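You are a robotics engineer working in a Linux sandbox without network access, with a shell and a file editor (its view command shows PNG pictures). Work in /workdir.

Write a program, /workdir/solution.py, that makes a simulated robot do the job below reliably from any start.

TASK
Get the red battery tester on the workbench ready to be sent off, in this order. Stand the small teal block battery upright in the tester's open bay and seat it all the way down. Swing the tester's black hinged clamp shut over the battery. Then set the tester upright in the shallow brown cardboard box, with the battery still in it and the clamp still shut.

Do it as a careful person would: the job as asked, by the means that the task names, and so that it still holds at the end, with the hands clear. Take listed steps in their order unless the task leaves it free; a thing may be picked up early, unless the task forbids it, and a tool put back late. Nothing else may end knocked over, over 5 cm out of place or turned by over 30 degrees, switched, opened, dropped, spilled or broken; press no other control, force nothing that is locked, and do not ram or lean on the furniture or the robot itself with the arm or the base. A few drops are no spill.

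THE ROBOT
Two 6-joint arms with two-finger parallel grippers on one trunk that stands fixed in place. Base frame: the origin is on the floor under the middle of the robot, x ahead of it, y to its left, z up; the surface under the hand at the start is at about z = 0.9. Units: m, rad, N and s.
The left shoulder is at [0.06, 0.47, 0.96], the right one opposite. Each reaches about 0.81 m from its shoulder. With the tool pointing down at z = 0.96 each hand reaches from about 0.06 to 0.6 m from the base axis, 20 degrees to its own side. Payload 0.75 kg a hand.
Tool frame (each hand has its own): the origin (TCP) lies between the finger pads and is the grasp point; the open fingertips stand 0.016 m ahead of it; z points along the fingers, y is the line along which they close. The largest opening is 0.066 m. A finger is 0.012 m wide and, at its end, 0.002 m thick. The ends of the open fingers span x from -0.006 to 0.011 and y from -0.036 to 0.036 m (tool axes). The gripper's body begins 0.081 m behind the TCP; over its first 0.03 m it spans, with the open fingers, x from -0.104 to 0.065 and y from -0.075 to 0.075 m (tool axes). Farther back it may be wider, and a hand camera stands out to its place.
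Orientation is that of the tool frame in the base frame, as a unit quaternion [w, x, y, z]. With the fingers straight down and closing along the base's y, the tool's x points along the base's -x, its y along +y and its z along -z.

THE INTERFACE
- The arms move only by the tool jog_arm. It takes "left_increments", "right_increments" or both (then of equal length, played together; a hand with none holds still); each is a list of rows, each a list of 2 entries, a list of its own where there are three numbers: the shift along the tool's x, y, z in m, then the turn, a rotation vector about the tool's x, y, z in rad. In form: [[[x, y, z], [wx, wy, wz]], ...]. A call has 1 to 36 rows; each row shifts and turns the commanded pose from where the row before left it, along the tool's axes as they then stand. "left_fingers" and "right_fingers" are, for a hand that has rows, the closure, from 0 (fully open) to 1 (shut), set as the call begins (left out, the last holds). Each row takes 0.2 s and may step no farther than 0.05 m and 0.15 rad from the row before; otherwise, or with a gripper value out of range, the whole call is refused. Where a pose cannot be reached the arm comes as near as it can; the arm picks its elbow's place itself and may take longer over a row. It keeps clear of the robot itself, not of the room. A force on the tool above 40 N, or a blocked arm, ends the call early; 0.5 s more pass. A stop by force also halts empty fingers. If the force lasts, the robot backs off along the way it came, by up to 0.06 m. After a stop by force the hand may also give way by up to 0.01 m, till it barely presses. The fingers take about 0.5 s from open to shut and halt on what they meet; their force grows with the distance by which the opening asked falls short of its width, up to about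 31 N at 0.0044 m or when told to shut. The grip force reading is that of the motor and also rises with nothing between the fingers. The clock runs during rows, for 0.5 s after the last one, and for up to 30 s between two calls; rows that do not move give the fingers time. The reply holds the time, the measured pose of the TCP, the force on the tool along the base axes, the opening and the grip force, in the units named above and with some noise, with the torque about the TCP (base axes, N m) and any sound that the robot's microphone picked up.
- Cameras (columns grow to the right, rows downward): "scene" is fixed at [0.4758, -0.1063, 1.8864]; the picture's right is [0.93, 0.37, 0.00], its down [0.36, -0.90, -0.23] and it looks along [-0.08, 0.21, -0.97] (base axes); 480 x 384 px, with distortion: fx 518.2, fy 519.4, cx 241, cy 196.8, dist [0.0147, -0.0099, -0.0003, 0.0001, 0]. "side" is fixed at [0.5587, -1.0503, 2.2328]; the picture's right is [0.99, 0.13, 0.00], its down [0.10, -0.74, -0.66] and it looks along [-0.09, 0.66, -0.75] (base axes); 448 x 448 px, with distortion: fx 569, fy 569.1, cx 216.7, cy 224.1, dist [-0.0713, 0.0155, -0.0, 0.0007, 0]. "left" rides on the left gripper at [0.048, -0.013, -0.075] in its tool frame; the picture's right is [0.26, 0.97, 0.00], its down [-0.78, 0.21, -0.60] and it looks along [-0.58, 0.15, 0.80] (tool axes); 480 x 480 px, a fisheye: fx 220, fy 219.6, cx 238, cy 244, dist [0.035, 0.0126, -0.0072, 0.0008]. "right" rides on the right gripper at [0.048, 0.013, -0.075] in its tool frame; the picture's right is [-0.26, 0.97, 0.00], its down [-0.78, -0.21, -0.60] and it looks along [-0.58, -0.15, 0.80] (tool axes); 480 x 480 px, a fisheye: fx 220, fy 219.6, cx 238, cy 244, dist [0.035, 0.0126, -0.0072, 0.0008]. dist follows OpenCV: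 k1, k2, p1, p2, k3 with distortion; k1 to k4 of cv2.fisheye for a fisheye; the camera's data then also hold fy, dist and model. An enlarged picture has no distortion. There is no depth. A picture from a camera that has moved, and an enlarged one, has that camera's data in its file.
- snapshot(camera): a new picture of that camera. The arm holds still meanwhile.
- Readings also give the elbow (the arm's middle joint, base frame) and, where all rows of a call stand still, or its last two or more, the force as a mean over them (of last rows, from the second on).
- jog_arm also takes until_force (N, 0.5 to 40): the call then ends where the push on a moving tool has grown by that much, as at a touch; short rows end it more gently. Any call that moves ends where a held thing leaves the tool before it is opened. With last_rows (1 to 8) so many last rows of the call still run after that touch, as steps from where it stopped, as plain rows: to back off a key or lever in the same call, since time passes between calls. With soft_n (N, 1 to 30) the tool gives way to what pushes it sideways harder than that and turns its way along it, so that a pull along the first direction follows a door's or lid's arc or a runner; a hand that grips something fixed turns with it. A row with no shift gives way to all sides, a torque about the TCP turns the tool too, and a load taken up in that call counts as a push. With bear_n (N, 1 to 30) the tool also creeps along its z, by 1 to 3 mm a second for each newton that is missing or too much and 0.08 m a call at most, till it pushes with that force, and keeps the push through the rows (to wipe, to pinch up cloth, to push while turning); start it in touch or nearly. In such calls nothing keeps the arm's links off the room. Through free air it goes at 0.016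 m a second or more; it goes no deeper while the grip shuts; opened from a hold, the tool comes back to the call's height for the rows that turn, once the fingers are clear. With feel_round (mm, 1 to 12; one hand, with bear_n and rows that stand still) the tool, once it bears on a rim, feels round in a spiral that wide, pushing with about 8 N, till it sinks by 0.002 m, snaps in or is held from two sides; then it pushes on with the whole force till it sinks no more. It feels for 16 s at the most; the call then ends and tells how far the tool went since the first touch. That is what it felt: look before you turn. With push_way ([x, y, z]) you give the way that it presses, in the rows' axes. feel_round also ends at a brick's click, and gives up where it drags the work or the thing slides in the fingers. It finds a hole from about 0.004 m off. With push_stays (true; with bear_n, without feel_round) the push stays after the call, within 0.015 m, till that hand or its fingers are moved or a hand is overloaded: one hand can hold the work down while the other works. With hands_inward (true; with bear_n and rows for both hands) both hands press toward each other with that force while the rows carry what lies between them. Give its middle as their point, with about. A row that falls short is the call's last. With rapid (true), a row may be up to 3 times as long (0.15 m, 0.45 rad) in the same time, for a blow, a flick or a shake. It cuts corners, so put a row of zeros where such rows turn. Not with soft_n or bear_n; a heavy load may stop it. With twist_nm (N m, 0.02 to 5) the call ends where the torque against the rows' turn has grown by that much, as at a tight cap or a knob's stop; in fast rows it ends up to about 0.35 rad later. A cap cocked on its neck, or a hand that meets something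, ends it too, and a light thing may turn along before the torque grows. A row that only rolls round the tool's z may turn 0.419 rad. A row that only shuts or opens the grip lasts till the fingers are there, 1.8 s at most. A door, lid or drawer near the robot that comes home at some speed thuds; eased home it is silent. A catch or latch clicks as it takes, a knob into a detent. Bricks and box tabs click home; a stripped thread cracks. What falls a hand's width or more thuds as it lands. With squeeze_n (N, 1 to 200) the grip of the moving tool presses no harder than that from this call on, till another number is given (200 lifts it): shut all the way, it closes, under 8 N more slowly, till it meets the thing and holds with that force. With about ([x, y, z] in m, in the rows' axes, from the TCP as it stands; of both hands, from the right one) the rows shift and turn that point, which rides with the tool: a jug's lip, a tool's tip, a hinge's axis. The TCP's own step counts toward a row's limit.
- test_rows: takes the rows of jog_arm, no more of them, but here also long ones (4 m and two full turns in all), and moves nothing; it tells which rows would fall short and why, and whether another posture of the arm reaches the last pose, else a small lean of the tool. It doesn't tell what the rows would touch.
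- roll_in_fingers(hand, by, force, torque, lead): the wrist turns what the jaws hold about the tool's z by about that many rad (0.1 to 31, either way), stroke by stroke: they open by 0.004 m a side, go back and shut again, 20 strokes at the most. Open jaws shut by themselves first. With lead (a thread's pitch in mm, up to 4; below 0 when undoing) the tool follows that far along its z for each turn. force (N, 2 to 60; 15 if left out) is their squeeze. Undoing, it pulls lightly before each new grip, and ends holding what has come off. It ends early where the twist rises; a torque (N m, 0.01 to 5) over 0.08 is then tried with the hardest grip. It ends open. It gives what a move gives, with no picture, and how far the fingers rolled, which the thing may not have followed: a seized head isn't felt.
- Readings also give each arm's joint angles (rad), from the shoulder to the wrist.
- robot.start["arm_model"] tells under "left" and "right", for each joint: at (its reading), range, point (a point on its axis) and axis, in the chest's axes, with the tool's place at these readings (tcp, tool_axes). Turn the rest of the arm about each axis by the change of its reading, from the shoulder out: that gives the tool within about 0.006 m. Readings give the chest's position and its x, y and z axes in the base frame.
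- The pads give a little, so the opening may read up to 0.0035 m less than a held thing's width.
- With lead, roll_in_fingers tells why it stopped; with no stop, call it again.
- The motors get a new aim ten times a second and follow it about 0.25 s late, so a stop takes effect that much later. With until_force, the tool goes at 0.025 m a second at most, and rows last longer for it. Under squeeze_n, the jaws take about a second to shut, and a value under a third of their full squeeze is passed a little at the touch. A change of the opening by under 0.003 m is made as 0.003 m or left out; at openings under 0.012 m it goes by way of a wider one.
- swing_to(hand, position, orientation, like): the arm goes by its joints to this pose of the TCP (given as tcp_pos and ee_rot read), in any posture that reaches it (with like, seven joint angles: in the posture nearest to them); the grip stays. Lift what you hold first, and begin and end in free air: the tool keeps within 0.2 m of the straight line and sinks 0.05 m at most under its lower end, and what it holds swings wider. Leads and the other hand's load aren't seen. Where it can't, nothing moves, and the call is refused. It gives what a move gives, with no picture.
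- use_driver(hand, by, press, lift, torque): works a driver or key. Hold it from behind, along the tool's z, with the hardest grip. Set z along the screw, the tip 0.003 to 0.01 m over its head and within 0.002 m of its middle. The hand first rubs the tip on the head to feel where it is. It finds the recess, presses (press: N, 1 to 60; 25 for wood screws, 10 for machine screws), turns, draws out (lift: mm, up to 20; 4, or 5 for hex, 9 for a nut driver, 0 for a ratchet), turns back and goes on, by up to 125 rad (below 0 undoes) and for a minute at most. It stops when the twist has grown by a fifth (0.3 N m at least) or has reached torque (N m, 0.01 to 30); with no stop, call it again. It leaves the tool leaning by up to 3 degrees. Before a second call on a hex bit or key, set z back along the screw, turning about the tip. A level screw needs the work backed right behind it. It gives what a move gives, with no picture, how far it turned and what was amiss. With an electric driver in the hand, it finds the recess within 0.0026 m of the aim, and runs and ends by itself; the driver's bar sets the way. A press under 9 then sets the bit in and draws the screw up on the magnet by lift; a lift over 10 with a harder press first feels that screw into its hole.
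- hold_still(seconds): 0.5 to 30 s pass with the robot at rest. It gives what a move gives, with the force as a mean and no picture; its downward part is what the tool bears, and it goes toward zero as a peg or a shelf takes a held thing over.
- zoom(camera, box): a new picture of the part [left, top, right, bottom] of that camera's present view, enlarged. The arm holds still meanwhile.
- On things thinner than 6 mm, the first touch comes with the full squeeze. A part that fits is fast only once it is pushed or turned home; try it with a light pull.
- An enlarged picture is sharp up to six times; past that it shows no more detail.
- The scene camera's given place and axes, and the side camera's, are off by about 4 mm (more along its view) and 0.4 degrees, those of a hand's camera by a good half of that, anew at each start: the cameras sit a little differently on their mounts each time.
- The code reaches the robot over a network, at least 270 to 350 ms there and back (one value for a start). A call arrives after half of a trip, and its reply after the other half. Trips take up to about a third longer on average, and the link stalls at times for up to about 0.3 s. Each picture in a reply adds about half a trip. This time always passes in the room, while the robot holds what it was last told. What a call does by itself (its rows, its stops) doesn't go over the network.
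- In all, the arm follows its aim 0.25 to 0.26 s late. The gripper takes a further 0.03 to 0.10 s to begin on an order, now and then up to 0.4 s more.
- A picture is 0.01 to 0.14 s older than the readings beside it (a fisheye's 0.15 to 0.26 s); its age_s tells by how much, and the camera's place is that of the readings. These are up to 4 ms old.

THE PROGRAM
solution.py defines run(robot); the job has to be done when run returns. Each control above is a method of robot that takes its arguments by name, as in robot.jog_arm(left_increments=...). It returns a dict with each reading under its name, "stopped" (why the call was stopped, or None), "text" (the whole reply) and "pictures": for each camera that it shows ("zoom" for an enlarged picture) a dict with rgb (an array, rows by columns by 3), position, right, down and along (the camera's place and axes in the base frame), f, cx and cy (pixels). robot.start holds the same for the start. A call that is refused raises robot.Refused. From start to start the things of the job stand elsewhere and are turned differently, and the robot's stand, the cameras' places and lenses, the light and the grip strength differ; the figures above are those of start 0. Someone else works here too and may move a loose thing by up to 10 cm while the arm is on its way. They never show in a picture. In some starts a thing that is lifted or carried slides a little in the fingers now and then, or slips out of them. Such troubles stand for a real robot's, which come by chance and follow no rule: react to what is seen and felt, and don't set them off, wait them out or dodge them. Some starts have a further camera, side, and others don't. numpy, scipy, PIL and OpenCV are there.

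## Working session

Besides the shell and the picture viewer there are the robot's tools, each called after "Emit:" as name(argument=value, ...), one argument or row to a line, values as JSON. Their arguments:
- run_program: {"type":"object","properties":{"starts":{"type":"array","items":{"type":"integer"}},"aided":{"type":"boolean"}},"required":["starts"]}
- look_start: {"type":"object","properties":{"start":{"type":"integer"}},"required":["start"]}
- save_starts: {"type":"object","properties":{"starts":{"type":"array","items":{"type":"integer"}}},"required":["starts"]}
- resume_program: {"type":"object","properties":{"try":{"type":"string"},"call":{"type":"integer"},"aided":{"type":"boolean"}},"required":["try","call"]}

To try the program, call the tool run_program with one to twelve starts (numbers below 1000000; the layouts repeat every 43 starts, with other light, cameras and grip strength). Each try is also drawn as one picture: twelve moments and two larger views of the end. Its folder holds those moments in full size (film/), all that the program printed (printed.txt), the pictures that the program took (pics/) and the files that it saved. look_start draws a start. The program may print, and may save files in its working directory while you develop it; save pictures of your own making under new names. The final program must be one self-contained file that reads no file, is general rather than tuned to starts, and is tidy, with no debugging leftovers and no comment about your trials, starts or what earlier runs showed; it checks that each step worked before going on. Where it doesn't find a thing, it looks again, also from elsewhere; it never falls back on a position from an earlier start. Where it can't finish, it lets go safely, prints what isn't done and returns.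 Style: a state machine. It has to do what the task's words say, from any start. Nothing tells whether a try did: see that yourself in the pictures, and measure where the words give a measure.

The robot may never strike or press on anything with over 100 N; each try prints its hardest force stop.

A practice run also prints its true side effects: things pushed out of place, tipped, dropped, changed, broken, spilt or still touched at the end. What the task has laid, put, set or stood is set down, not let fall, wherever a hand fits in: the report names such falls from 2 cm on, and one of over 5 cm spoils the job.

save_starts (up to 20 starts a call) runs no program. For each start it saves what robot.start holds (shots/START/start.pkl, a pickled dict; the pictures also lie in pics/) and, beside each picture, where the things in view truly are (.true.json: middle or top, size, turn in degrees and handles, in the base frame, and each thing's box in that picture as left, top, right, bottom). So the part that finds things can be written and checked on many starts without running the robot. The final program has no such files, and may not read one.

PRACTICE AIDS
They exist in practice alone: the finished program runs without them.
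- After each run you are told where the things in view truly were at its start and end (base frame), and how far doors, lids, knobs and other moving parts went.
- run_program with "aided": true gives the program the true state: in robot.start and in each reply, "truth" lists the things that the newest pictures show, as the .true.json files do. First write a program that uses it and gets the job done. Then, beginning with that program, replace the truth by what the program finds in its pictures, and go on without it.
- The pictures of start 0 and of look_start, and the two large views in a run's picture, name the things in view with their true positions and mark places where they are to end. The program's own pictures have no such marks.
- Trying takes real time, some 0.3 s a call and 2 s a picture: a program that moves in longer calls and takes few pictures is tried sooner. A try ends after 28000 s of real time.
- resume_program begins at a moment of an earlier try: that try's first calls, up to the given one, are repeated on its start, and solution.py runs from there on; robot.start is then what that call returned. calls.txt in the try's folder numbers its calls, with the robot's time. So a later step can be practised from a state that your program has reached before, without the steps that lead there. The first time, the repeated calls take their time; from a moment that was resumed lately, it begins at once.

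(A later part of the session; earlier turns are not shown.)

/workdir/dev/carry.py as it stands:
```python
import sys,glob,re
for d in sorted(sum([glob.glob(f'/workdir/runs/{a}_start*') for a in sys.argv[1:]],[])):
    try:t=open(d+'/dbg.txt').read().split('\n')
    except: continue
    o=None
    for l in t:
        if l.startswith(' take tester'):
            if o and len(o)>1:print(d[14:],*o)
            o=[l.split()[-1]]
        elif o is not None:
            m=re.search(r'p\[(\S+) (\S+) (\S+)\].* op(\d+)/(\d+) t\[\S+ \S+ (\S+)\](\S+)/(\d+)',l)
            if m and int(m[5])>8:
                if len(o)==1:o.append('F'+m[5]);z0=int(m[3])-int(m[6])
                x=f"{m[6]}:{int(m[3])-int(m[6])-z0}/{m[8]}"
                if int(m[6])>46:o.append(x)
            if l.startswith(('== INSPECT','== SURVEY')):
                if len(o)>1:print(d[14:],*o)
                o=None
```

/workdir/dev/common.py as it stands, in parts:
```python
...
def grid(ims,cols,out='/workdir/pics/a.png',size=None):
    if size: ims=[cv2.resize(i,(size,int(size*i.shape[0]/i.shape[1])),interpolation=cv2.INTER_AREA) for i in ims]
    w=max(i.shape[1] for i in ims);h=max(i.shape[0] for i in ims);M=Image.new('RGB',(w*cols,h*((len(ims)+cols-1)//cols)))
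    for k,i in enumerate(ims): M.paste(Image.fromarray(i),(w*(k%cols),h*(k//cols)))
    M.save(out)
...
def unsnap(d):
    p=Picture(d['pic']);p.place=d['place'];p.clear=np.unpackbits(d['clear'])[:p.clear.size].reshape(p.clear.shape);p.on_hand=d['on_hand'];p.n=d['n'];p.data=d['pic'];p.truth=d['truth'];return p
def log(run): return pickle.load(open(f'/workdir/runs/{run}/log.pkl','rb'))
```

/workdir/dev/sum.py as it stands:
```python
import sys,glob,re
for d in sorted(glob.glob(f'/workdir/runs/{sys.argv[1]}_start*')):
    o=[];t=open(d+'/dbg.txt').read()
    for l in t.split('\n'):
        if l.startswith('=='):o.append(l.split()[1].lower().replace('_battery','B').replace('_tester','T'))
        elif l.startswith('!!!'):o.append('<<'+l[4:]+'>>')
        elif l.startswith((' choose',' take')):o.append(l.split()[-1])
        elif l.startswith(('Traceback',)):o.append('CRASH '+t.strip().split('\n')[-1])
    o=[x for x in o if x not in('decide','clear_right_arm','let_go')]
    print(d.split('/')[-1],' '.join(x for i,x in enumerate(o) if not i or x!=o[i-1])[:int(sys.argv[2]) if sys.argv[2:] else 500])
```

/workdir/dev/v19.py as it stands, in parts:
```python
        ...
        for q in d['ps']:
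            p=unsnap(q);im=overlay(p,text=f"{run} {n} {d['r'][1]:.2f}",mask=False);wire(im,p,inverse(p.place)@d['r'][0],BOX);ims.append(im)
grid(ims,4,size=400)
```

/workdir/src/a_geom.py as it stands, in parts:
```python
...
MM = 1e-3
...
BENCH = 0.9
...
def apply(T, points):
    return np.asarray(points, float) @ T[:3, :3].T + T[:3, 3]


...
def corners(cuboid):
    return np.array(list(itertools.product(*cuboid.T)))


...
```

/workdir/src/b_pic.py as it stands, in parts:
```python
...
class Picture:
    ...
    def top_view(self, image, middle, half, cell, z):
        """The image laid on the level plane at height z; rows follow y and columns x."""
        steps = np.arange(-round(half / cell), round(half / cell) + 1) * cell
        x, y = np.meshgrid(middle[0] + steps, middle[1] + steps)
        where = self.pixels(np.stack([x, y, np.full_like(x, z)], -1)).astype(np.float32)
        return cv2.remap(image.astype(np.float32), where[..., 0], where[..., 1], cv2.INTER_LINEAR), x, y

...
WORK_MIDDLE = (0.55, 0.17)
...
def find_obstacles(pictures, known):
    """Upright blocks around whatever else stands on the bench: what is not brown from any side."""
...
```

Emit:
run_program(
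  starts=[2,28,38],
  aided=true,
)

```text
start 2: the program ran to its end; ended at 287 s after 146 calls; force stops 0; side effects: none; picture: runs/024_start2/film.png
truly, at the start (base frame, m): block battery middle [0.536, 0.21, 0.924], turned -145.0 degrees; battery tester bay top [0.572, 0.148, 0.93], turned -80.0 degrees; battery tester contact clamp middle [0.565, 0.188, 1.016], turned to 115.0 degrees (shut 0.0, open 115.0); battery tester middle [0.543, 0.118, 0.939], turned 10.0 degrees; ornament box top [0.5, -0.1, 0.904], turned -180.0 degrees; ornament box middle [0.5, -0.1, 0.93], turned -180.0 degrees; pool water tester read button middle [0.537, 0.4, 0.943], slid to -0.0 (shut 0.0, open 0.004); battery tester test button middle [0.58, 0.102, 0.938], slid to -0.0 (shut 0.0, open 0.004); pool water tester middle [0.6, 0.4, 0.922], turned -90.0 degrees; pool water tester light cap middle [0.637, 0.4, 0.973], turned to -0.0 degrees (shut 0.0, open 110.0)
truly, at the end (base frame, m): block battery middle [0.43, -0.12, 0.958], turned 1.0 degrees; battery tester bay top [0.43, -0.121, 0.934], turned -90.0 degrees; battery tester contact clamp middle [0.43, -0.126, 0.988], turned to 1.2 degrees (shut 0.0, open 115.0); battery tester middle [0.396, -0.147, 0.943], turned 0.0 degrees; ornament box top [0.5, -0.1, 0.904], turned -180.0 degrees; empty can middle [0.4, -0.5, 0.961], turned -90.0 degrees; pool water tester read button middle [0.537, 0.4, 0.943], slid to -0.0 (shut 0.0, open 0.004); battery tester test button middle [0.43, -0.168, 0.942], slid to -0.0 (shut 0.0, open 0.004); ornament box middle [0.5, -0.1, 0.93], turned -180.0 degrees; pool water tester light cap middle [0.637, 0.4, 0.973], turned to -0.0 degrees (shut 0.0,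 open 110.0); pool water tester middle [0.6, 0.4, 0.922], turned -90.0 degrees
truly, parts that move: battery tester contact clamp turns from 0 (shut) to 115 (open) degrees: 115 at the start, 1.2 to 115 on the way, 1.2 at the end; pool water tester read button slides from 0 (shut) to 4 (open) mm: -0 at the start, -0 to -0 on the way, -0 at the end; battery tester test button slides from 0 (shut) to 4 (open) mm: -0 at the start, -0 to -0 on the way, -0 at the end; pool water tester light cap turns from 0 (shut) to 110 (open) degrees: -0 at the start, -0 to -0 on the way, -0 at the end; battery drawer slides from 0 (shut) to 400 (open) mm: 0 at the start, 0 to 0 on the way, 0 at the end; pool test drawer slides from 0 (shut) to 400 (open) mm: 0 at the start, 0 to 0 on the way, 0 at the end; date label printer power switch turns from 0 (shut) to 36 (open) degrees: -0 at the start, -0 to -0 on the way, -0 at the end; date label printer print button slides from 0 (shut) to 4 (open) mm: -0 at the start, -0 to -0 on the way, -0 at the end
Done.

start 28: the program ran to its end; ended at 589 s after 312 calls; force stops 1, the hardest at 40 N; side effects: none; picture: runs/024_start28/film.png
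truly, at the start (base frame, m): block battery middle [0.501, 0.135, 0.924], turned 95.0 degrees; battery tester bay top [0.65, 0.138, 0.93], turned -105.0 degrees; battery tester contact clamp middle [0.661, 0.177, 1.016], turned to 115.0 degrees (shut 0.0, open 115.0); battery tester middle [0.611, 0.123, 0.939], turned -15.0 degrees; ornament box top [0.574, -0.125, 0.904], turned -6.0 degrees; empty can middle [0.45, -0.55, 0.961], turned -90.0 degrees; pool water tester read button middle [0.587, 0.35, 0.943], slid to -0.0 (shut 0.0, open 0.004); battery tester test button middle [0.638, 0.093, 0.938], slid to -0.0 (shut 0.0, open 0.004)
truly, at the end (base frame, m): block battery middle [0.473, -0.042, 0.958], turned 74.0 degrees; battery tester bay top [0.474, -0.043, 0.934], turned -17.0 degrees; battery tester contact clamp middle [0.478, -0.044, 0.988], turned to 1.1 degrees (shut 0.0, open 115.0); battery tester middle [0.488, -0.083, 0.943], turned 73.0 degrees; ornament box top [0.574, -0.125, 0.904], turned -6.0 degrees; empty can middle [0.45, -0.55, 0.961], turned -90.0 degrees; pool water tester read button middle [0.587, 0.35, 0.943], slid to -0.0 (shut 0.0, open 0.004); battery tester test button middle [0.519, -0.057, 0.942], slid to -0.0 (shut 0.0, open 0.004)
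truly, parts that move: battery tester contact clamp turns from 0 (shut) to 115 (open) degrees: 115 at the start, -0 to 115 on the way, 1.1 at the end; pool water tester read button slides from 0 (shut) to 4 (open) mm: -0 at the start, -0 to -0 on the way, -0 at the end; battery tester test button slides from 0 (shut) to 4 (open) mm: -0 at the start, -0 to -0 on the way, -0 at the end; pool water tester light cap turns from 0 (shut) to 110 (open) degrees: -0 at the start, -0 to -0 on the way, -0 at the end; battery drawer slides from 0 (shut) to 400 (open) mm: 0 at the start, 0 to 0 on the way, 0 at the end; pool test drawer slides from 0 (shut) to 400 (open) mm: 0 at the start, 0 to 0 on the way, 0 at the end; date label printer power switch turns from 0 (shut) to 36 (open) degrees: -0 at the start, -0 to -0 on the way, -0 at the end
Done.

start 38: the program ran to its end; ended at 328 s after 180 calls; force stops 0; side effects: none; picture: runs/024_start38/film.png
truly, at the start (base frame, m): block battery middle [0.391, 0.236, 0.924], turned 105.0 degrees; battery tester bay top [0.536, 0.057, 0.93], turned 126.0 degrees; battery tester contact clamp middle [0.56, 0.024, 1.016], turned to 115.0 degrees (shut 0.0, open 115.0); battery tester middle [0.549, 0.097, 0.939], turned -144.0 degrees; ornament box top [0.55, -0.15, 0.904], turned -180.0 degrees; battery tester test button middle [0.509, 0.095, 0.938], slid to -0.0 (shut 0.0, open 0.004); ornament box middle [0.55, -0.15, 0.93], turned -180.0 degrees; pool water tester read button middle [0.587, 0.35, 0.943], slid to -0.0 (shut 0.0, open 0.004)
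truly, at the end (base frame, m): block battery middle [0.437, -0.085, 0.958], turned 69.0 degrees; battery tester bay top [0.438, -0.085, 0.934], turned -21.0 degrees; battery tester contact clamp middle [0.442, -0.087, 0.988], turned to 1.1 degrees (shut 0.0, open 115.0); battery tester middle [0.449, -0.126, 0.943], turned 69.0 degrees; ornament box top [0.55, -0.15, 0.904], turned -180.0 degrees; empty can middle [0.45, -0.55, 0.961], turned -90.0 degrees; pool water tester read button middle [0.587, 0.35, 0.943], slid to -0.0 (shut 0.0, open 0.004); battery tester test button middle [0.482, -0.102, 0.942], slid to -0.0 (shut 0.0, open 0.004)
truly, parts that move: battery tester contact clamp turns from 0 (shut) to 115 (open) degrees: 115 at the start, 1.1 to 115 on the way, 1.1 at the end; battery tester test button slides from 0 (shut) to 4 (open) mm: -0 at the start, -0 to -0 on the way, -0 at the end; pool water tester read button slides from 0 (shut) to 4 (open) mm: -0 at the start, -0 to -0 on the way, -0 at the end; pool water tester light cap turns from 0 (shut) to 110 (open) degrees: -0 at the start, -0 to -0 on the way, -0 at the end; battery drawer slides from 0 (shut) to 400 (open) mm: 0 at the start, 0 to 0 on the way, 0 at the end; pool test drawer slides from 0 (shut) to 400 (open) mm: 0 at the start, 0 to 0 on the way, 0 at the end; date label printer power switch turns from 0 (shut) to 36 (open) degrees: -0 at the start, -0 to -0 on the way, -0 at the end
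Done.
```

```bash
cd /workdir && python3 dev/sum.py 024 900 && python3 dev/carry.py 024 | cut -c1-170; cat > dev/ln.sh <<'EOF'
#!/bin/sh
# ln.sh RUN fromcall tocall
awk -v a=$2 -v b=$3 '/^   \.[0-9]/{n=substr($1,2)+0} n>=a&&n<=b' /workdir/runs/$1/dbg.txt | sed "s/ \['head.*//; s/ q\[[^]]*\]\S* / /; s/ dq\[.*//; s/^  *//" | grep -v "${4:-^best_fit\|^fit_\|^clamp_angle}" | cut -c1-125
EOF
chmod +x dev/ln.sh; dev/ln.sh 024_start2 12 40
```

```text
024_start2 survey shift h-0t30W inspect takeB h90t25 seatB <<the tester is not seen standing where it was>> survey takeB h90t15 seatB inspect shut_clamp h-0t30 inspect takeT h-90t52P boxT inspect withdraw
024_start28 survey shift h-0t45W <<the arm stopped short (stopped in row 5 (left hand): the held thing left the tool; the commanded pose is now the measured one)>> survey <<the tester is hard to get at>> survey shift h-0t50 <<the arm stopped short (stopped in row 7 (left hand): the held thing left the tool; the commanded pose is now the measured one)>> survey shift h-0t50 <<the arm stopped short (stopped in row 5 (left hand): the held thing left the tool; the commanded pose is now the measured one)>> survey open_clamp <<no way to do the step from here>> survey shift h-0t50 inspect open_clamp h90t45 inspect shift h90t5 <<the arm stopped short (stopped in row 2 (left hand): the force on the tool passed its limit at 40 N (the readings are from after the stop); the commanded pose is now the measured one)>> survey shift h180t10 takeB h90t20 seatB inspect shift h90t10 inspect shut_clamp h-0t45 inspect tak
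024_start38 survey shift h90t25W <<the tester has moved>> survey shift h90t35 inspect <<the tester is hard to get at>> survey shift h90t25 inspect takeB h90t30 seatB inspect shut_clamp h180t30 inspect takeT h-90t48P boxT inspect withdraw
024_start2 h-0t30W F31 49:0/1 53:-1/0 169:0/0 177:-2/1 49:1/2
024_start2 h-90t52P F31 51:0/0 56:0/0 127:4/5 126:5/4 116:8/5 125:7/5 52:7/5 48:7/5
024_start28 h-0t45W F33 50:1/0 56:0/0
024_start28 h-0t50 F33 52:-1/1 47:87/10
024_start28 h-0t50 F33 52:0/0
024_start28 h-0t50 F33 54:-1/0 134:-1/0 142:-1/3 51:2/4 47:2/4
024_start28 h90t10 F33 51:-1/1 51:-1/1 54:0/0 91:0/0 93:-1/0 55:-1/1 52:-1/1 47:-1/1
024_start28 h-90t48P F33 50:0/0 55:0/0 130:1/2 126:5/7 55:4/6 51:4/7 49:4/6 48:4/6 47:2/4
024_start38 h90t35 F32 56:-1/0 55:1/0 55:0/1 60:-1/1 57:-1/2 50:-1/0
024_start38 h90t25 F33 55:1/0 56:1/0 54:0/0 48:0/0
024_start38 h-90t48P F33 51:1/1 126:2/1 141:2/0 134:1/1 129:2/1 58:4/2 68:3/1 69:1/1 65:2/1 58:2/1 50:3/1 50:2/0 47:1/0
.13 t28 n10 p[505 197 156] e[0 0 1] s38 F30 op66/0 t[543 118 39]10/0 a[536 210 24]-145/0 cl115  
search_battery #14 0.99 1.00 96 (530,211,2.5 y35 l1.7)
marked_way_round (530,211,2.5 y-145 l1.7) 0.89
find_obstacles [546 41 13 48 42] [476 54 8 10 42] [680 292 14 6 42] [620 442 122 100 42] [612 538 54 4 42] [536 46 8 38 66] [
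.16 t34 n13 p[599 384 167] e[-0 1 -2] s40 F27 op66/0 t[543 118 39]10/0 a[536 210 24]-145/0 cl115  
find_obstacles [546 41 13 48 42] [476 54 8 10 42] [612 402 60 114 42] [536 46 8 38 66] [600 400 54 102 66] [588 398 48 90 90]
== DECIDE T(538,120,0.0 y9 l0.0) B(530,211,0.0 y-145 l0.0) cl115 loadedFalse
== SHIFT T(538,120,0.0 y9 l0.0) B(530,211,0.0 y-145 l0.0) cl115 loadedFalse
take tester h-0t30W
.18 t42 n17 p[544 131 100] e[0 -2 4] s40 F27 op20/0 t[543 118 39]10/0 a[536 210 24]-145/0 cl115  
refit_tester #19 0.88 0.88 294 (538,120,-0.8 y9 l0.6)
.20 t44 n6 p[555 135 71] e[-1 1 -1] s45 F10 op20/0 t[543 118 39]10/0 a[536 210 24]-145/0 cl115  
refit_tester #21 0.89 0.89 228 (538,120,-0.2 y10 l0.2)
.22 t47 n5 p[568 135 53] e[0 -1 -0] s41 F28 op20/0 t[543 118 39]10/0 a[536 210 24]-145/0 cl115  
.23 t50 n8 p[569 135 53] e[1 -1 -0] s41 F25 op4/31 t[543 118 39]10/0 a[536 210 24]-145/0 cl115  
tip in load [38.3 10.5 37.4] turn [0 -0 -0]
.25 t52 n4 p[568 135 63] e[-1 0 -5] s38 F14 op4/31 t[543 118 49]10/1 a[536 210 24]-145/0 cl115  
.26 t53 n1 p[568 135 66] e[-0 0 -2] s36 F13 op4/31 t[543 118 53]10/0 a[536 210 24]-145/0 cl115  
tip in load [38.3 10.4 37.3] turn [0 -0 -0]
put (388,270,0.0 y15 l0.0)
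.28 t57 n10 p[501 180 183] e[-0 1 0] s59 F24 op4/31 t[476 162 169]10/0 a[536 210 24]-145/0 cl115  
tip in load [38.2 10.3 37.5] turn [0 -0 0]
.30 t62 n13 p[345 327 189] e[-1 2 6] s215 F15 op4/31 t[322 306 177]15/1 a[536 210 24]-145/0 cl115  
.31 t64 n10 p[416 288 64] e[-2 -1 -4] s226 F14 op4/31 t[392 268 49]15/2 a[536 210 24]-145/0 cl115  
tip in load [38.1 10.4 37.7] turn [0 -4 -0]
lower (417,289,53.1 y-165 l150.1)
.33 t66 n2 p[418 289 61] e[0 -0 1] s230 F6 op4/31 t[395 268 46]16/3 a[536 210 24]-145/0 cl115  
.34 t68 n2 p[417 289 58] e[0 0 2] s232 F8 op4/31 t[394 269 43]16/3 a[536 210 24]-145/0 cl115  
.35 t69 n2 p[418 289 56] e[1 0 2] s233 F11 op4/31 t[395 269 42]16/2 a[536 210 24]-145/0 cl115  
.36 t70 n2 p[418 289 52] e[1 0 0] s235 F11 op4/31 t[395 268 39]16/0 a[536 210 24]-145/0 cl115  
.37 t72 n2 p[419 288 52] e[2 -1 4] s236 F17 op4/31 t[395 268 39]15/0 a[536 210 24]-145/0 cl115  
.38 t74 n4 p[418 288 49] e[0 -1 1] s238 F11 op20/1 t[396 268 39]15/0 a[536 210 24]-145/0 cl115  
.39 t76 n8 p[391 282 100] e[-2 0 -2] s227 F10 op20/0 t[395 268 39]16/0 a[536 210 24]-145/0 cl115  
== INSPECT T(388,270,0.0 y15 l0.0) B(530,211,0.0 y-145 l0.0) cl115 loadedFalse
.40 t80 n15 p[401 258 201] e[0 -1 -2] s51 F26 op66/0 t[395 268 39]16/0 a[536 210 24]-145/0 cl115  
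refit_tester #41 0.92 0.92 388 (386,271,0.6 y15 l0.8)
== DECIDE T(388,270,0.0 y15 l0.0) B(530,211,0.0 y-145 l0.0) cl115 loadedFalse
== TAKE_BATTERY T(388,270,0.0 y15 l0.0) B(530,211,0.0 y-145 l0.0) cl115 loadedFalse
choose h90t25
take battery h90t25
```

```bash
cd /workdir && cat > dev/tr.sh <<'EOF'
#!/bin/sh
# tr.sh RUN [lines before] [lines after] [max troubles]
sed "s/ \['head.*//; s/ q\[[^]]*\]\S* / /; s/ dq\[.*//; s/^  *//; s/stopped in row.*hand): //; s/; the commanded pose is now the measured one//g" /workdir/runs/$1/dbg.txt | grep -v '^clamp_angle' | grep -m ${4:-9} -B ${2:-4} -A ${3:-0} '^!!!' | cut -c1-${5:-150}
EOF
dev/tr.sh 024_start28 5 2
```

```text
best_fit #24 0.72 0.72 111 (619,118,16.3 y-15 l0.3)
tip in load [42.2 10.3 38.6] turn [-0 0 0]
put (438,239,0.0 y15 l0.0)
.25 t45 n7 p[632 134 140] e[4 -2 -5] s39 F5 op0/25 t[629 131 39]-17/0 a[501 135 24]95/0 cl111 the held thing left the tool']
.26 t46 n0 p[631 135 134] e[3 -1 -11] s37 F29 op0/26 t[629 131 39]-17/0 a[501 135 24]95/0 cl111  
!!! the arm stopped short (the held thing left the tool)
== LET_GO T(619,119,0.0 y-15 l0.0) B(507,134,0.0 y96 l0.0) cl115 loadedFalse
.27 t48 n4 p[631 135 134] e[3 -1 -11] s37 F28 op20/0 t[629 131 39]-17/0 a[501 135 24]95/0 cl111  
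--
marked_way_round (508,133,1.5 y96 l0.4) 0.99
find_obstacles [474 130 412 156 42] [416 -3 11 7 42] [734 230 16 24 42] [662 360 104 66 42] [752 516 26 78 42] [464 218 324 146 66] [724 228 16 14 54]
.41 t78 n7 p[453 250 203] e[1 0 -1] s54 F7 op66/0 t[629 131 39]-17/0 a[501 135 24]95/0 cl111  
find_obstacles [474 130 412 156 42] [416 -3 11 7 42] [734 230 16 24 42] [662 360 104 66 42] [752 516 26 78 42] [464 218 324 146 66] [724 230 14 12 54]
== DECIDE T(637,128,0.0 y-16 l0.0) B(508,133,0.0 y96 l0.0) cl115 loadedFalse
!!! the tester is hard to get at
== LET_GO T(637,128,0.0 y-16 l0.0) B(508,133,0.0 y96 l0.0) cl115 loadedFalse
== SURVEY T(637,128,0.0 y-16 l0.0) B(508,133,0.0 y96 l0.0) cl115 loadedFalse
--
best_fit #68 0.73 0.73 155 (637,129,12.8 y-16 l0.6)
tip in load [33.5 29.1 35.0] turn [1 -0 0]
put (457,248,0.0 y15 l0.0)
.69 t136 n7 p[668 150 143] e[0 0 2] s32 F4 op10/33 t[641 122 47]-4/10 a[501 135 24]95/0 cl80 the held thing left the tool']
.70 t137 n0 p[667 151 135] e[-1 1 -7] s31 F33 op10/33 t[638 118 44]-4/4 a[501 135 24]95/0 cl74  
!!! the arm stopped short (the held thing left the tool)
== LET_GO T(637,128,0.0 y-17 l0.0) B(507,134,0.0 y96 l0.0) cl115 loadedFalse
lower (666,151,47.6 y164 l130.1)
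--
best_fit #101 0.70 0.70 142 (645,113,12.8 y-5 l0.4)
tip in load [34.5 29.2 35.0] turn [-0 0 -0]
put (465,233,0.0 y15 l0.0)
.102 t196 n8 p[618 169 134] e[16 -9 -7] s78 F4 op0/24 t[632 121 39]3/0 a[501 135 24]95/0 cl-0 the held thing left the tool']
.103 t197 n0 p[617 170 130] e[15 -8 -11] s77 F20 op0/24 t[632 121 39]3/0 a[501 135 24]95/0 cl-0  
!!! the arm stopped short (the held thing left the tool)
== LET_GO T(646,112,0.0 y-5 l0.0) B(507,133,0.0 y96 l0.0) cl0 loadedFalse
.104 t199 n4 p[617 170 130] e[15 -8 -11] s77 F12 op53/0 t[632 121 39]3/0 a[501 135 24]95/0 cl-0  
--
find_obstacles [452 130 412 134 42] [738 228 20 16 42] [662 354 104 64 42] [764 516 26 66 42] [444 130 412 126 66] [729 224 13 8 54] [658 348 100 58 6
.117 t225 n8 p[394 150 194] e[-0 1 3] s202 F16 op66/0 t[632 121 39]3/0 a[501 135 24]95/0 cl-0  
find_obstacles [452 130 412 134 42] [738 228 20 16 42] [662 354 104 64 42] [764 516 26 66 42] [444 130 412 126 66] [726 224 10 8 54] [658 348 100 58 6
== DECIDE T(640,119,0.0 y3 l0.0) B(506,143,18.8 y104 l17.9) cl0 loadedFalse
== OPEN_CLAMP T(640,119,0.0 y3 l0.0) B(506,143,18.8 y104 l17.9) cl0 loadedFalse
!!! no way to do the step from here
== LET_GO T(640,119,0.0 y3 l0.0) B(506,143,18.8 y104 l17.9) cl0 loadedFalse
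== SURVEY T(640,119,0.0 y3 l0.0) B(506,143,18.8 y104 l17.9) cl0 loadedFalse
--
.176 t344 n3 p[509 228 55] e[-0 1 5] s69 F20 op56/0 t[474 254 48]-60/11 a[501 135 24]95/0 cl65  
.177 t345 n1 p[509 228 55] e[-0 0 5] s69 F25 op56/0 t[474 254 48]-60/11 a[501 135 24]95/0 cl65  
.178 t346 n1 p[509 228 55] e[0 0 5] s69 F30 op56/1 t[474 253 48]-60/11 a[501 135 24]95/0 cl65  
.179 t348 n2 p[509 227 56] e[0 -1 5] s69 F18 op56/0 t[474 253 48]-60/11 a[501 135 24]95/0 cl66 the force on the tool passed its limit at 40 N (the rea
.180 t349 n0 p[507 228 57] e[-2 0 6] s69 F22 op56/0 t[474 253 47]-60/9 a[501 135 24]95/0 cl68  
!!! the arm stopped short (the force on the tool passed its limit at 40 N (the readings are from after the stop))
== LET_GO T(473,246,0.0 y-60 l0.0) B(509,133,0.0 y97 l0.0) cl96 loadedFalse
.181 t352 n8 p[505 226 108] e[1 0 -9] s46 F14 op56/0 t[468 249 39]-60/0 a[501 135 24]95/0 cl89  
```

View /workdir/runs/024_start28/film.png

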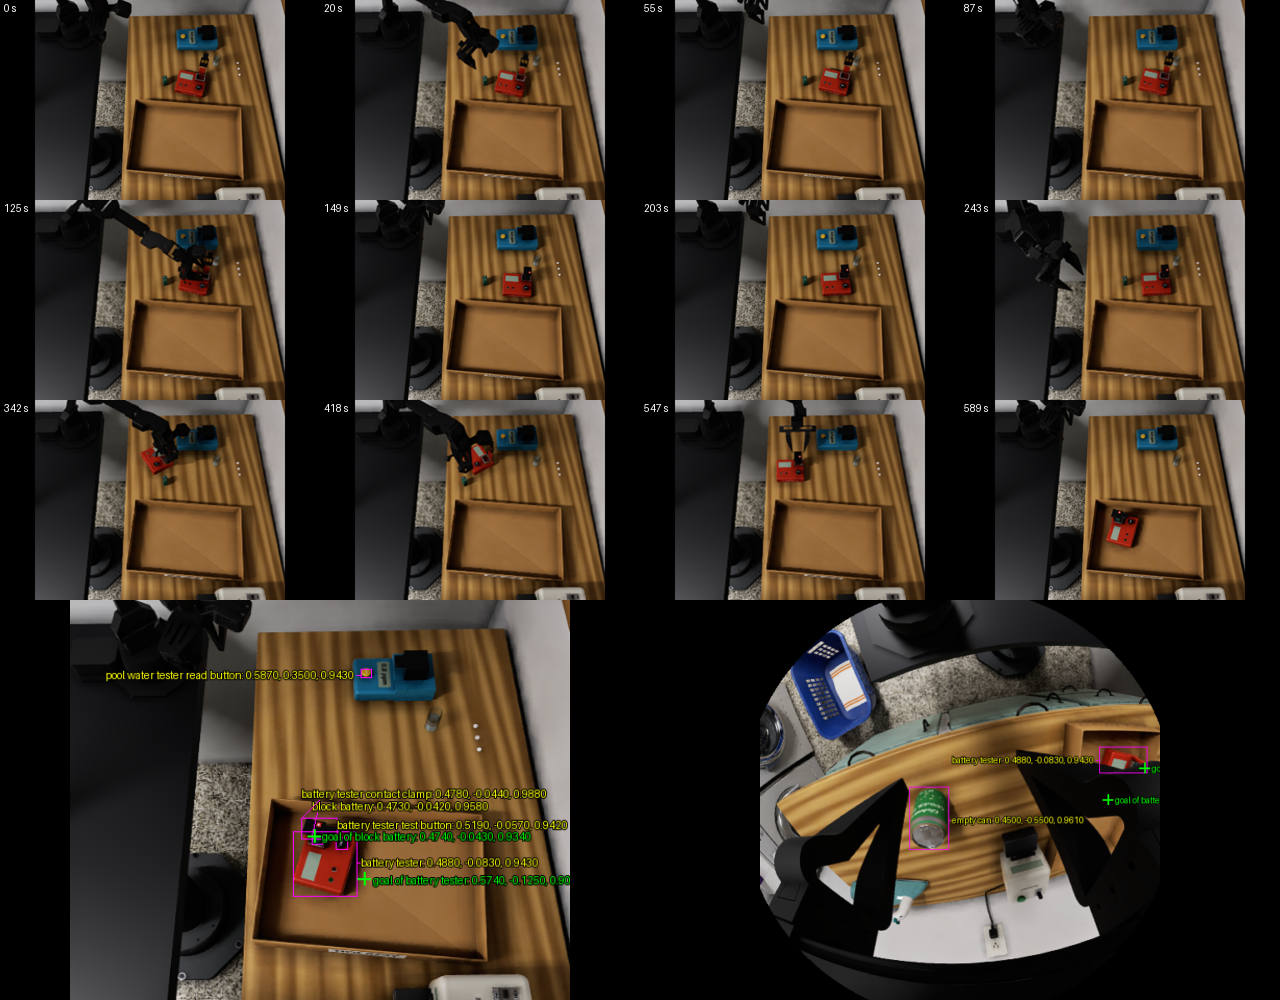

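```bash
cd /workdir && dev/ln.sh 024_start28 156 176 '^best_fit\|^fit_' | sed 's/ a\[501.*\]95\/0//' | cut -c1-100; cd dev; cat > v21.py <<'EOF'
from common import *
ims=[]
for a in sys.argv[1:]:
    run,ns=a.split(':');L=[d for k,d in log(run) if k=='find_obstacles']
    for n in map(int,ns.split(',')):
        d=L[n];ps=[unsnap(q) for q in d['ps']];p=ps[0]
        im=np.ascontiguousarray(np.clip(p.top_view(p.rgb,WORK_MIDDLE,.45,2*MM,BENCH)[0],0,255).astype(np.uint8))
        for T,c in find_obstacles(ps,d['known']):
            q=((apply(T,corners(c)[[0,2,6,4]])[:,:2]-WORK_MIDDLE)/(2*MM)+225).astype(np.int32);cv2.polylines(im,[q],True,(0,255,255) if c[1,2]<.05 else (255,255,0) if c[1,2]<.07 else (255,0,255),1)
        for x in(.25,.3,.35):cv2.line(im,(int((x-.55)*500+225),0),(int((x-.55)*500+225),12),(255,255,255),1)
        im=np.ascontiguousarray(im[::-1]);cv2.putText(im,f"{run} {n}",(3,14),0,.5,(255,255,255));ims.append(im)
grid(ims,4,size=400)
EOF
python3 v21.py 024_start28:0,2,3 024_start2:1 024_start38:0,3 023_start19:3 023_start25:1
```

```text
.156 t299 n8 p[478 268 84] e[-1 0 -4] s230 F15 op53/0 t[453 242 39]-60/0 cl-0  
== INSPECT T(460,239,0.0 y-60 l0.0) B(509,133,0.0 y97 l0.0) cl0 loadedFalse
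.157 t301 n7 p[391 303 169] e[-1 2 5] s282 F14 op66/0 t[453 242 39]-60/0 cl-0  
refit_tester #158 0.83 0.83 346 (457,238,-2.9 y-60 l1.4)
clamp_angle 2 0.83
clamp_angle 2 0.84
== DECIDE T(462,239,0.0 y-60 l0.0) B(509,133,0.0 y97 l0.0) cl0 loadedFalse
== OPEN_CLAMP T(462,239,0.0 y-60 l0.0) B(509,133,0.0 y97 l0.0) cl0 loadedFalse
choose h90t45
.159 t306 n14 p[443 187 121] e[0 -2 -7] s122 F19 op44/0 t[453 242 39]-60/0 cl-0  
refit_tester #160 0.80 0.80 358 (461,240,0.1 y-60 l0.4)
.161 t309 n5 p[459 197 108] e[-0 -1 -0] s127 F8 op44/0 t[453 242 39]-60/0 cl-0  
refit_tester #162 0.76 0.76 315 (461,239,0.2 y-60 l0.1)
.163 t313 n5 p[472 207 93] e[-1 0 0] s132 F9 op44/0 t[453 242 39]-60/0 cl-0  
.164 t317 n8 p[473 207 91] e[0 1 -2] s133 F4 op20/3 t[453 243 39]-60/0 cl-0  
.165 t322 n21 p[530 240 148] e[-2 -0 1] s92 F21 op20/3 t[466 249 39]-60/0 cl92  
.166 t324 n4 p[531 240 148] e[-1 -1 1] s91 F20 op44/0 t[466 249 39]-60/0 cl92  
.167 t326 n8 p[501 224 193] e[0 2 -1] s79 F10 op44/0 t[466 249 39]-60/0 cl92  
== INSPECT T(461,239,0.0 y-60 l0.0) B(509,133,0.0 y97 l0.0) cl115 loadedFalse
.168 t328 n7 p[382 197 168] e[-1 -1 3] s167 F16 op66/0 t[466 249 39]-60/0 cl92  
refit_tester #169 0.92 0.92 386 (474,246,0.3 y-60 l0.1)
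clamp_angle 96 0.92
clamp_angle 96 0.92
== DECIDE T(474,245,0.0 y-60 l0.0) B(509,133,0.0 y97 l0.0) cl96 loadedFalse
== SHIFT T(474,245,0.0 y-60 l0.0) B(509,133,0.0 y97 l0.0) cl96 loadedFalse
take tester h90t5
.170 t336 n10 p[507 225 96] e[0 1 -4] s51 F26 op56/0 t[466 249 39]-60/0 cl92  
refit_tester #171 0.85 0.85 373 (474,246,-0.7 y-60 l0.4)
.172 t339 n5 p[507 227 72] e[-0 -0 -0] s62 F27 op56/0 t[466 249 39]-60/0 cl92  
refit_tester #173 0.85 0.85 331 (473,246,-0.6 y-60 l0.3)
.174 t342 n5 p[513 229 60] e[4 1 9] s68 F27 op56/0 t[466 249 39]-60/0 cl94  
.175 t343 n3 p[510 228 60] e[1 0 9] s69 F21 op56/0 t[466 249 39]-60/0 cl92  
.176 t344 n3 p[509 228 55] e[-0 1 5] s69 F20 op56/0 t[474 254 48]-60/11 cl65  
```

View /workdir/pics/a.png

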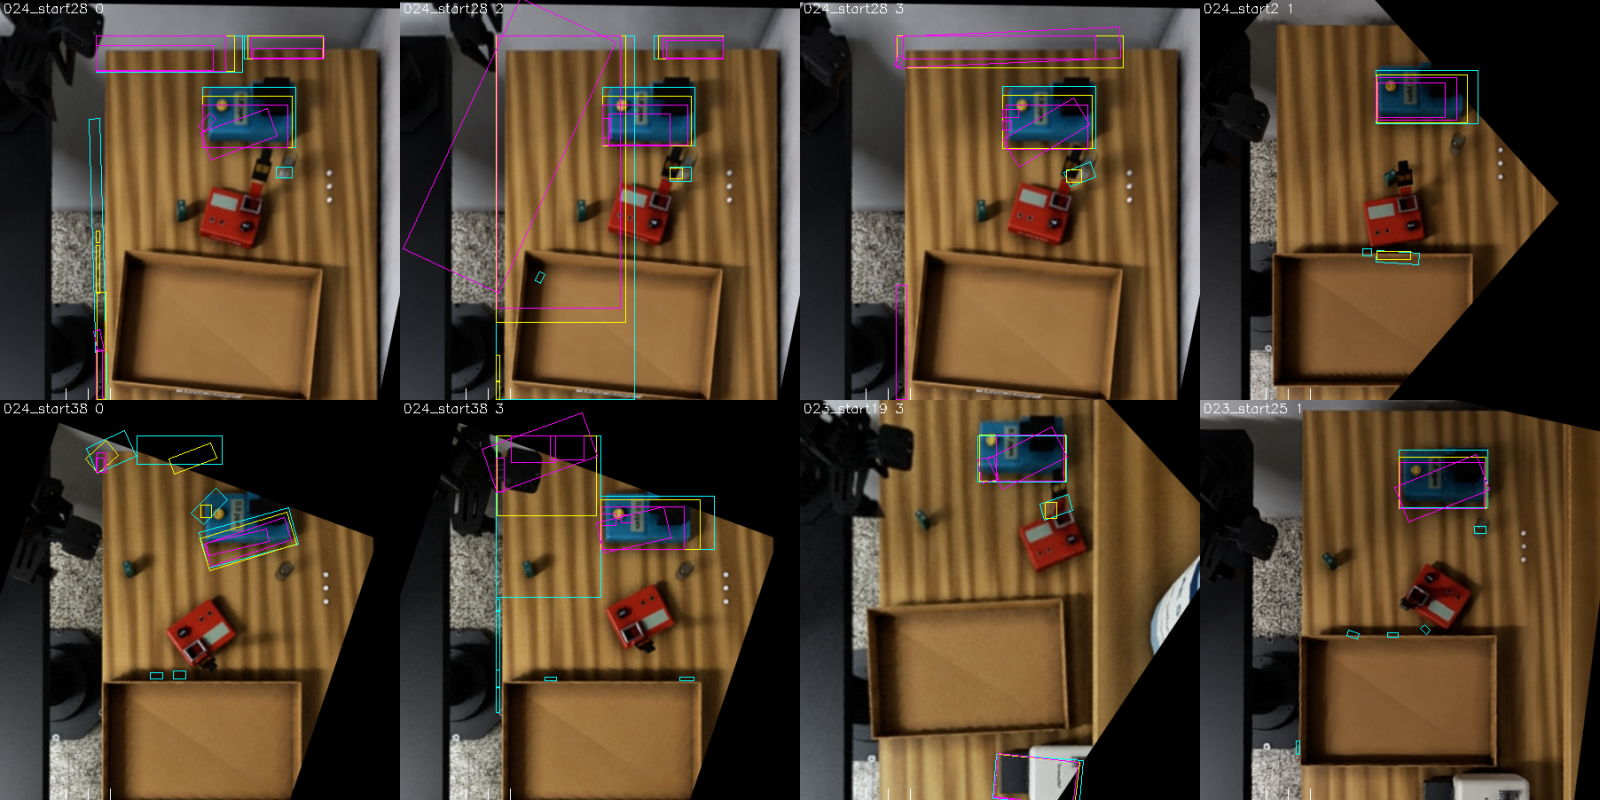

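```bash
cd /workdir; wc -l src/*.py; cat mk.sh; ls dev; cat src/a_geom.py
```

```text
  172 src/a_geom.py
  569 src/b_pic.py
  252 src/c_arm.py
  411 src/d_plan.py
  529 src/e_job.py
 1933 total
#!/bin/sh
cd /workdir
if [ "$1" = final ]; then cat src/[a-e]_*.py > solution.py; else cat src/[a-e]_*.py dev/dbg.py ${1:+dev/force_$1.py} > solution.py; fi
python3 -m py_compile solution.py && echo built
D.pkl
a6.py
base.py
cal1.py
cal2.py
cal3.py
cal4.py
cal5.py
cal6.py
carry.py
cb.txt
common.py
ct.txt
dbg.py
e1.py
e2.py
e3.py
e4.py
e5.py
e6.py
ed.py
fit.py
force_clamp.py
force_drop.py
force_pinch.py
ln.sh
moves.py
p1.py
p2.py
p3.py
p4.py
p5.py
sight.py
sum.py
t1.py
t10.py
t11.py
t13.py
t14.py
t15.py
t2.py
t3.py
t4.py
t5.py
t6.py
t7.py
t8.py
t9.py
tr.sh
tri.py
v10.py
v11.py
v12.py
v13.py
v14.py
v15.py
v16.py
v17.py
v18.py
v19.py
v2.py
v20.py
v21.py
v3.py
v4.py
v5.py
v6.py
v7.py
v8.py
v9.py
import contextlib
import enum
import functools
import itertools

import cv2
import numpy as np
from scipy.ndimage import map_coordinates
from scipy.optimize import least_squares
from scipy.spatial.transform import Rotation

MM = 1e-3
DEG = np.pi / 180
EYE = np.eye(3)
UP = EYE[2]
HERE = np.eye(4)
BENCH = 0.9


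# ---------------------------------------------------------------- geometry

def rot(vector):
    return Rotation.from_rotvec(vector).as_matrix()


def rot_vector(matrix):
    return Rotation.from_matrix(matrix).as_rotvec()


def rot_about(axis, angle):
    return rot(np.multiply.outer(angle, EYE[axis]))


def rot_z(angle):
    return rot_about(2, angle)


def pose(matrix=EYE, point=(0, 0, 0)):
    out = np.tile(HERE, np.shape(matrix)[:-2] + (1, 1))
    out[..., :3, :3], out[..., :3, 3] = matrix, point
    return out


def flat_pose(x, y, yaw, z=BENCH):
    return pose(rot_z(yaw), (x, y, z))


def inverse(T):
    return pose(T[:3, :3].T, -T[:3, :3].T @ T[:3, 3])


def apply(T, points):
    return np.asarray(points, float) @ T[:3, :3].T + T[:3, 3]


def shifted(T, vector):
    return pose(T[..., :3, :3], T[..., :3, 3] + vector)


def yaw_of(T):
    return np.arctan2(T[..., 1, 0], T[..., 0, 0])


def lean_of(T):
    return np.arccos(np.clip(T[2, 2], -1, 1))


def wrap(angle, period=2 * np.pi):
    return (angle + period / 2) % period - period / 2


def unit(vectors):
    return vectors / (np.linalg.norm(vectors, axis=-1, keepdims=True) + 1e-12)


def dot(a, b):
    return (a * b).sum(-1)


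def gap_between(A, B):
    """Distance and angle between two poses."""
    return np.linalg.norm(A[:3, 3] - B[:3, 3]), np.linalg.norm(rot_vector(A[:3, :3].T @ B[:3, :3]))


def block(x0, x1, y0, y1, z0, z1):
    """A cuboid, given in millimetres, as its lowest and highest corner."""
    return np.array([[x0, y0, z0], [x1, y1, z1]]) * MM


def corners(cuboid):
    return np.array(list(itertools.product(*cuboid.T)))


def grown(cuboid, margin):
    return cuboid + np.array([[-margin], [margin]])


def tool_axes(heading, tilt):
    """Fingers down, leaning by tilt towards heading; the hand camera looks that way too."""
    return rot_z(heading) @ rot([0, -tilt, 0]) @ np.diag([-1.0, 1.0, -1.0])


# ---------------------------------------------------------------- shapes
# Tester frame: origin under the middle of the case, y towards the clamp's post.
# Battery frame: origin under its foot. In both, the plus mark lies towards x.
# A solid is a pose together with a cuboid.

CASE = block(-60, 60, -50, 50, 0, 30)
COLLAR = block(13.8, 54.2, 8.9, 41.1, 30, 43.5)
BAY = block(18, 50, 13, 37, 30, 43.5)
POST = block(22, 46, 43.1, 50, 28, 78.8)
DISPLAY = block(-51.8, 3.6, 8.9, 35.3, 30, 30.6)
BUTTON = block(24, 44, -32, -12, 34.5, 40.5)
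LAMPS = [block(-45.4, -34.6, -27.6, -16.8, 30, 30), block(-23.4, -12.6, -27.6, -16.8, 30, 30)]
SEAT = np.array([34, 25, 30]) * MM
HINGE = np.array([34, 53, 85]) * MM
CLAMP_OPEN = 115 * DEG
CLAMP_PLATE = block(-15.5, 15.5, -41, -1.5, -3.5, -0.4)
CLAMP_TAB = block(-9, 9, -62, -38, -5.5, 3)
CLAMP_CONTACTS = block(-13, 13, -36, -20, -4, -3.5)
BATTERY = block(-12.8, 12.8, -8.1, 8.1, 0, 44.5)
PLUS_LABEL = block(4, 10.5, -8.7, 8.7, 37, 43.5)
TERMINALS = [block(3.2, 9.4, -3.1, 3.1, 44.5, 49.3), block(-10.3, -2.1, -4.1, 4.1, 44.5, 49.3)]
BATTERY_RESTS = [HERE, pose(rot([np.pi / 2, 0, 0]), (0, BATTERY[1, 2] / 2, BATTERY[1, 1])),
                 pose(rot([0, np.pi / 2, 0]), (-BATTERY[1, 2] / 2, 0, BATTERY[1, 0]))]
BOX = block(-210, 210, -140, 140, 0, 60)
BOX_WALL, BOX_FLOOR = 3 * MM, 4 * MM
WIDEST = 66 * MM
TIP = np.array([3, 0, 16]) * MM
FINGER_SECTIONS = np.array([[16, -3, 9, 0, 2], [-9, -10, 16, 1, 12], [-34, -19, 22, 2, 23],
                            [-54, -25, 32, 3, 26], [-75, -19, 22, 4, 26]]) * MM
FINGER_OUTLINE = np.array([[14.3, 10.7, -9], [9.1, -0.1, 16.4], [-0.7, -0.4, 15.5], [-8.9, 1.6, -9]]) * MM


def levelled(T, height):
    """The battery's pose when it is laid on its lowest face at this height."""
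    up = T[2, :3] * (abs(T[2, :3]) == abs(T[2, :3]).max())
    axes = rot(np.cross(T[:3, :3] @ unit(up), UP)) @ T[:3, :3]
    T = pose(axes, apply(T, BATTERY.mean(0)) - axes @ BATTERY.mean(0))
    return shifted(T, (height - apply(T, corners(BATTERY))[:, 2].min()) * UP)


def clamp_frame(angle):
    return pose(rot([-angle, 0, 0]), HINGE)


def clamp_solids(angle, T=HERE):
    return [(T @ clamp_frame(angle), part) for part in (CLAMP_PLATE, CLAMP_TAB)]


def tester_solids(T, clamp):
    return [(T, part) for part in (CASE, COLLAR, POST, BUTTON)] + clamp_solids(clamp, T)


def walls(outer, inner):
    """The four walls between two cuboids."""
    found = []
    for axis, side in itertools.product((0, 1), (0, 1)):
        found.append(outer.copy())
        found[-1][1 - side, axis] = inner[side, axis]
    return found


def box_solids(T):
    return [(T, wall) for wall in walls(BOX, grown(BOX, -BOX_WALL))]


def finger_slices(opening):
    """The corners of the fingers' cross-sections in the tool frame: finger, section, corner."""
    return np.array([[[[x, side * (opening / 2 + y), z] for x in (x0, x1) for y in (y0, y1)]
                      for z, x0, x1, y0, y1 in FINGER_SECTIONS] for side in (-1, 1)])
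```

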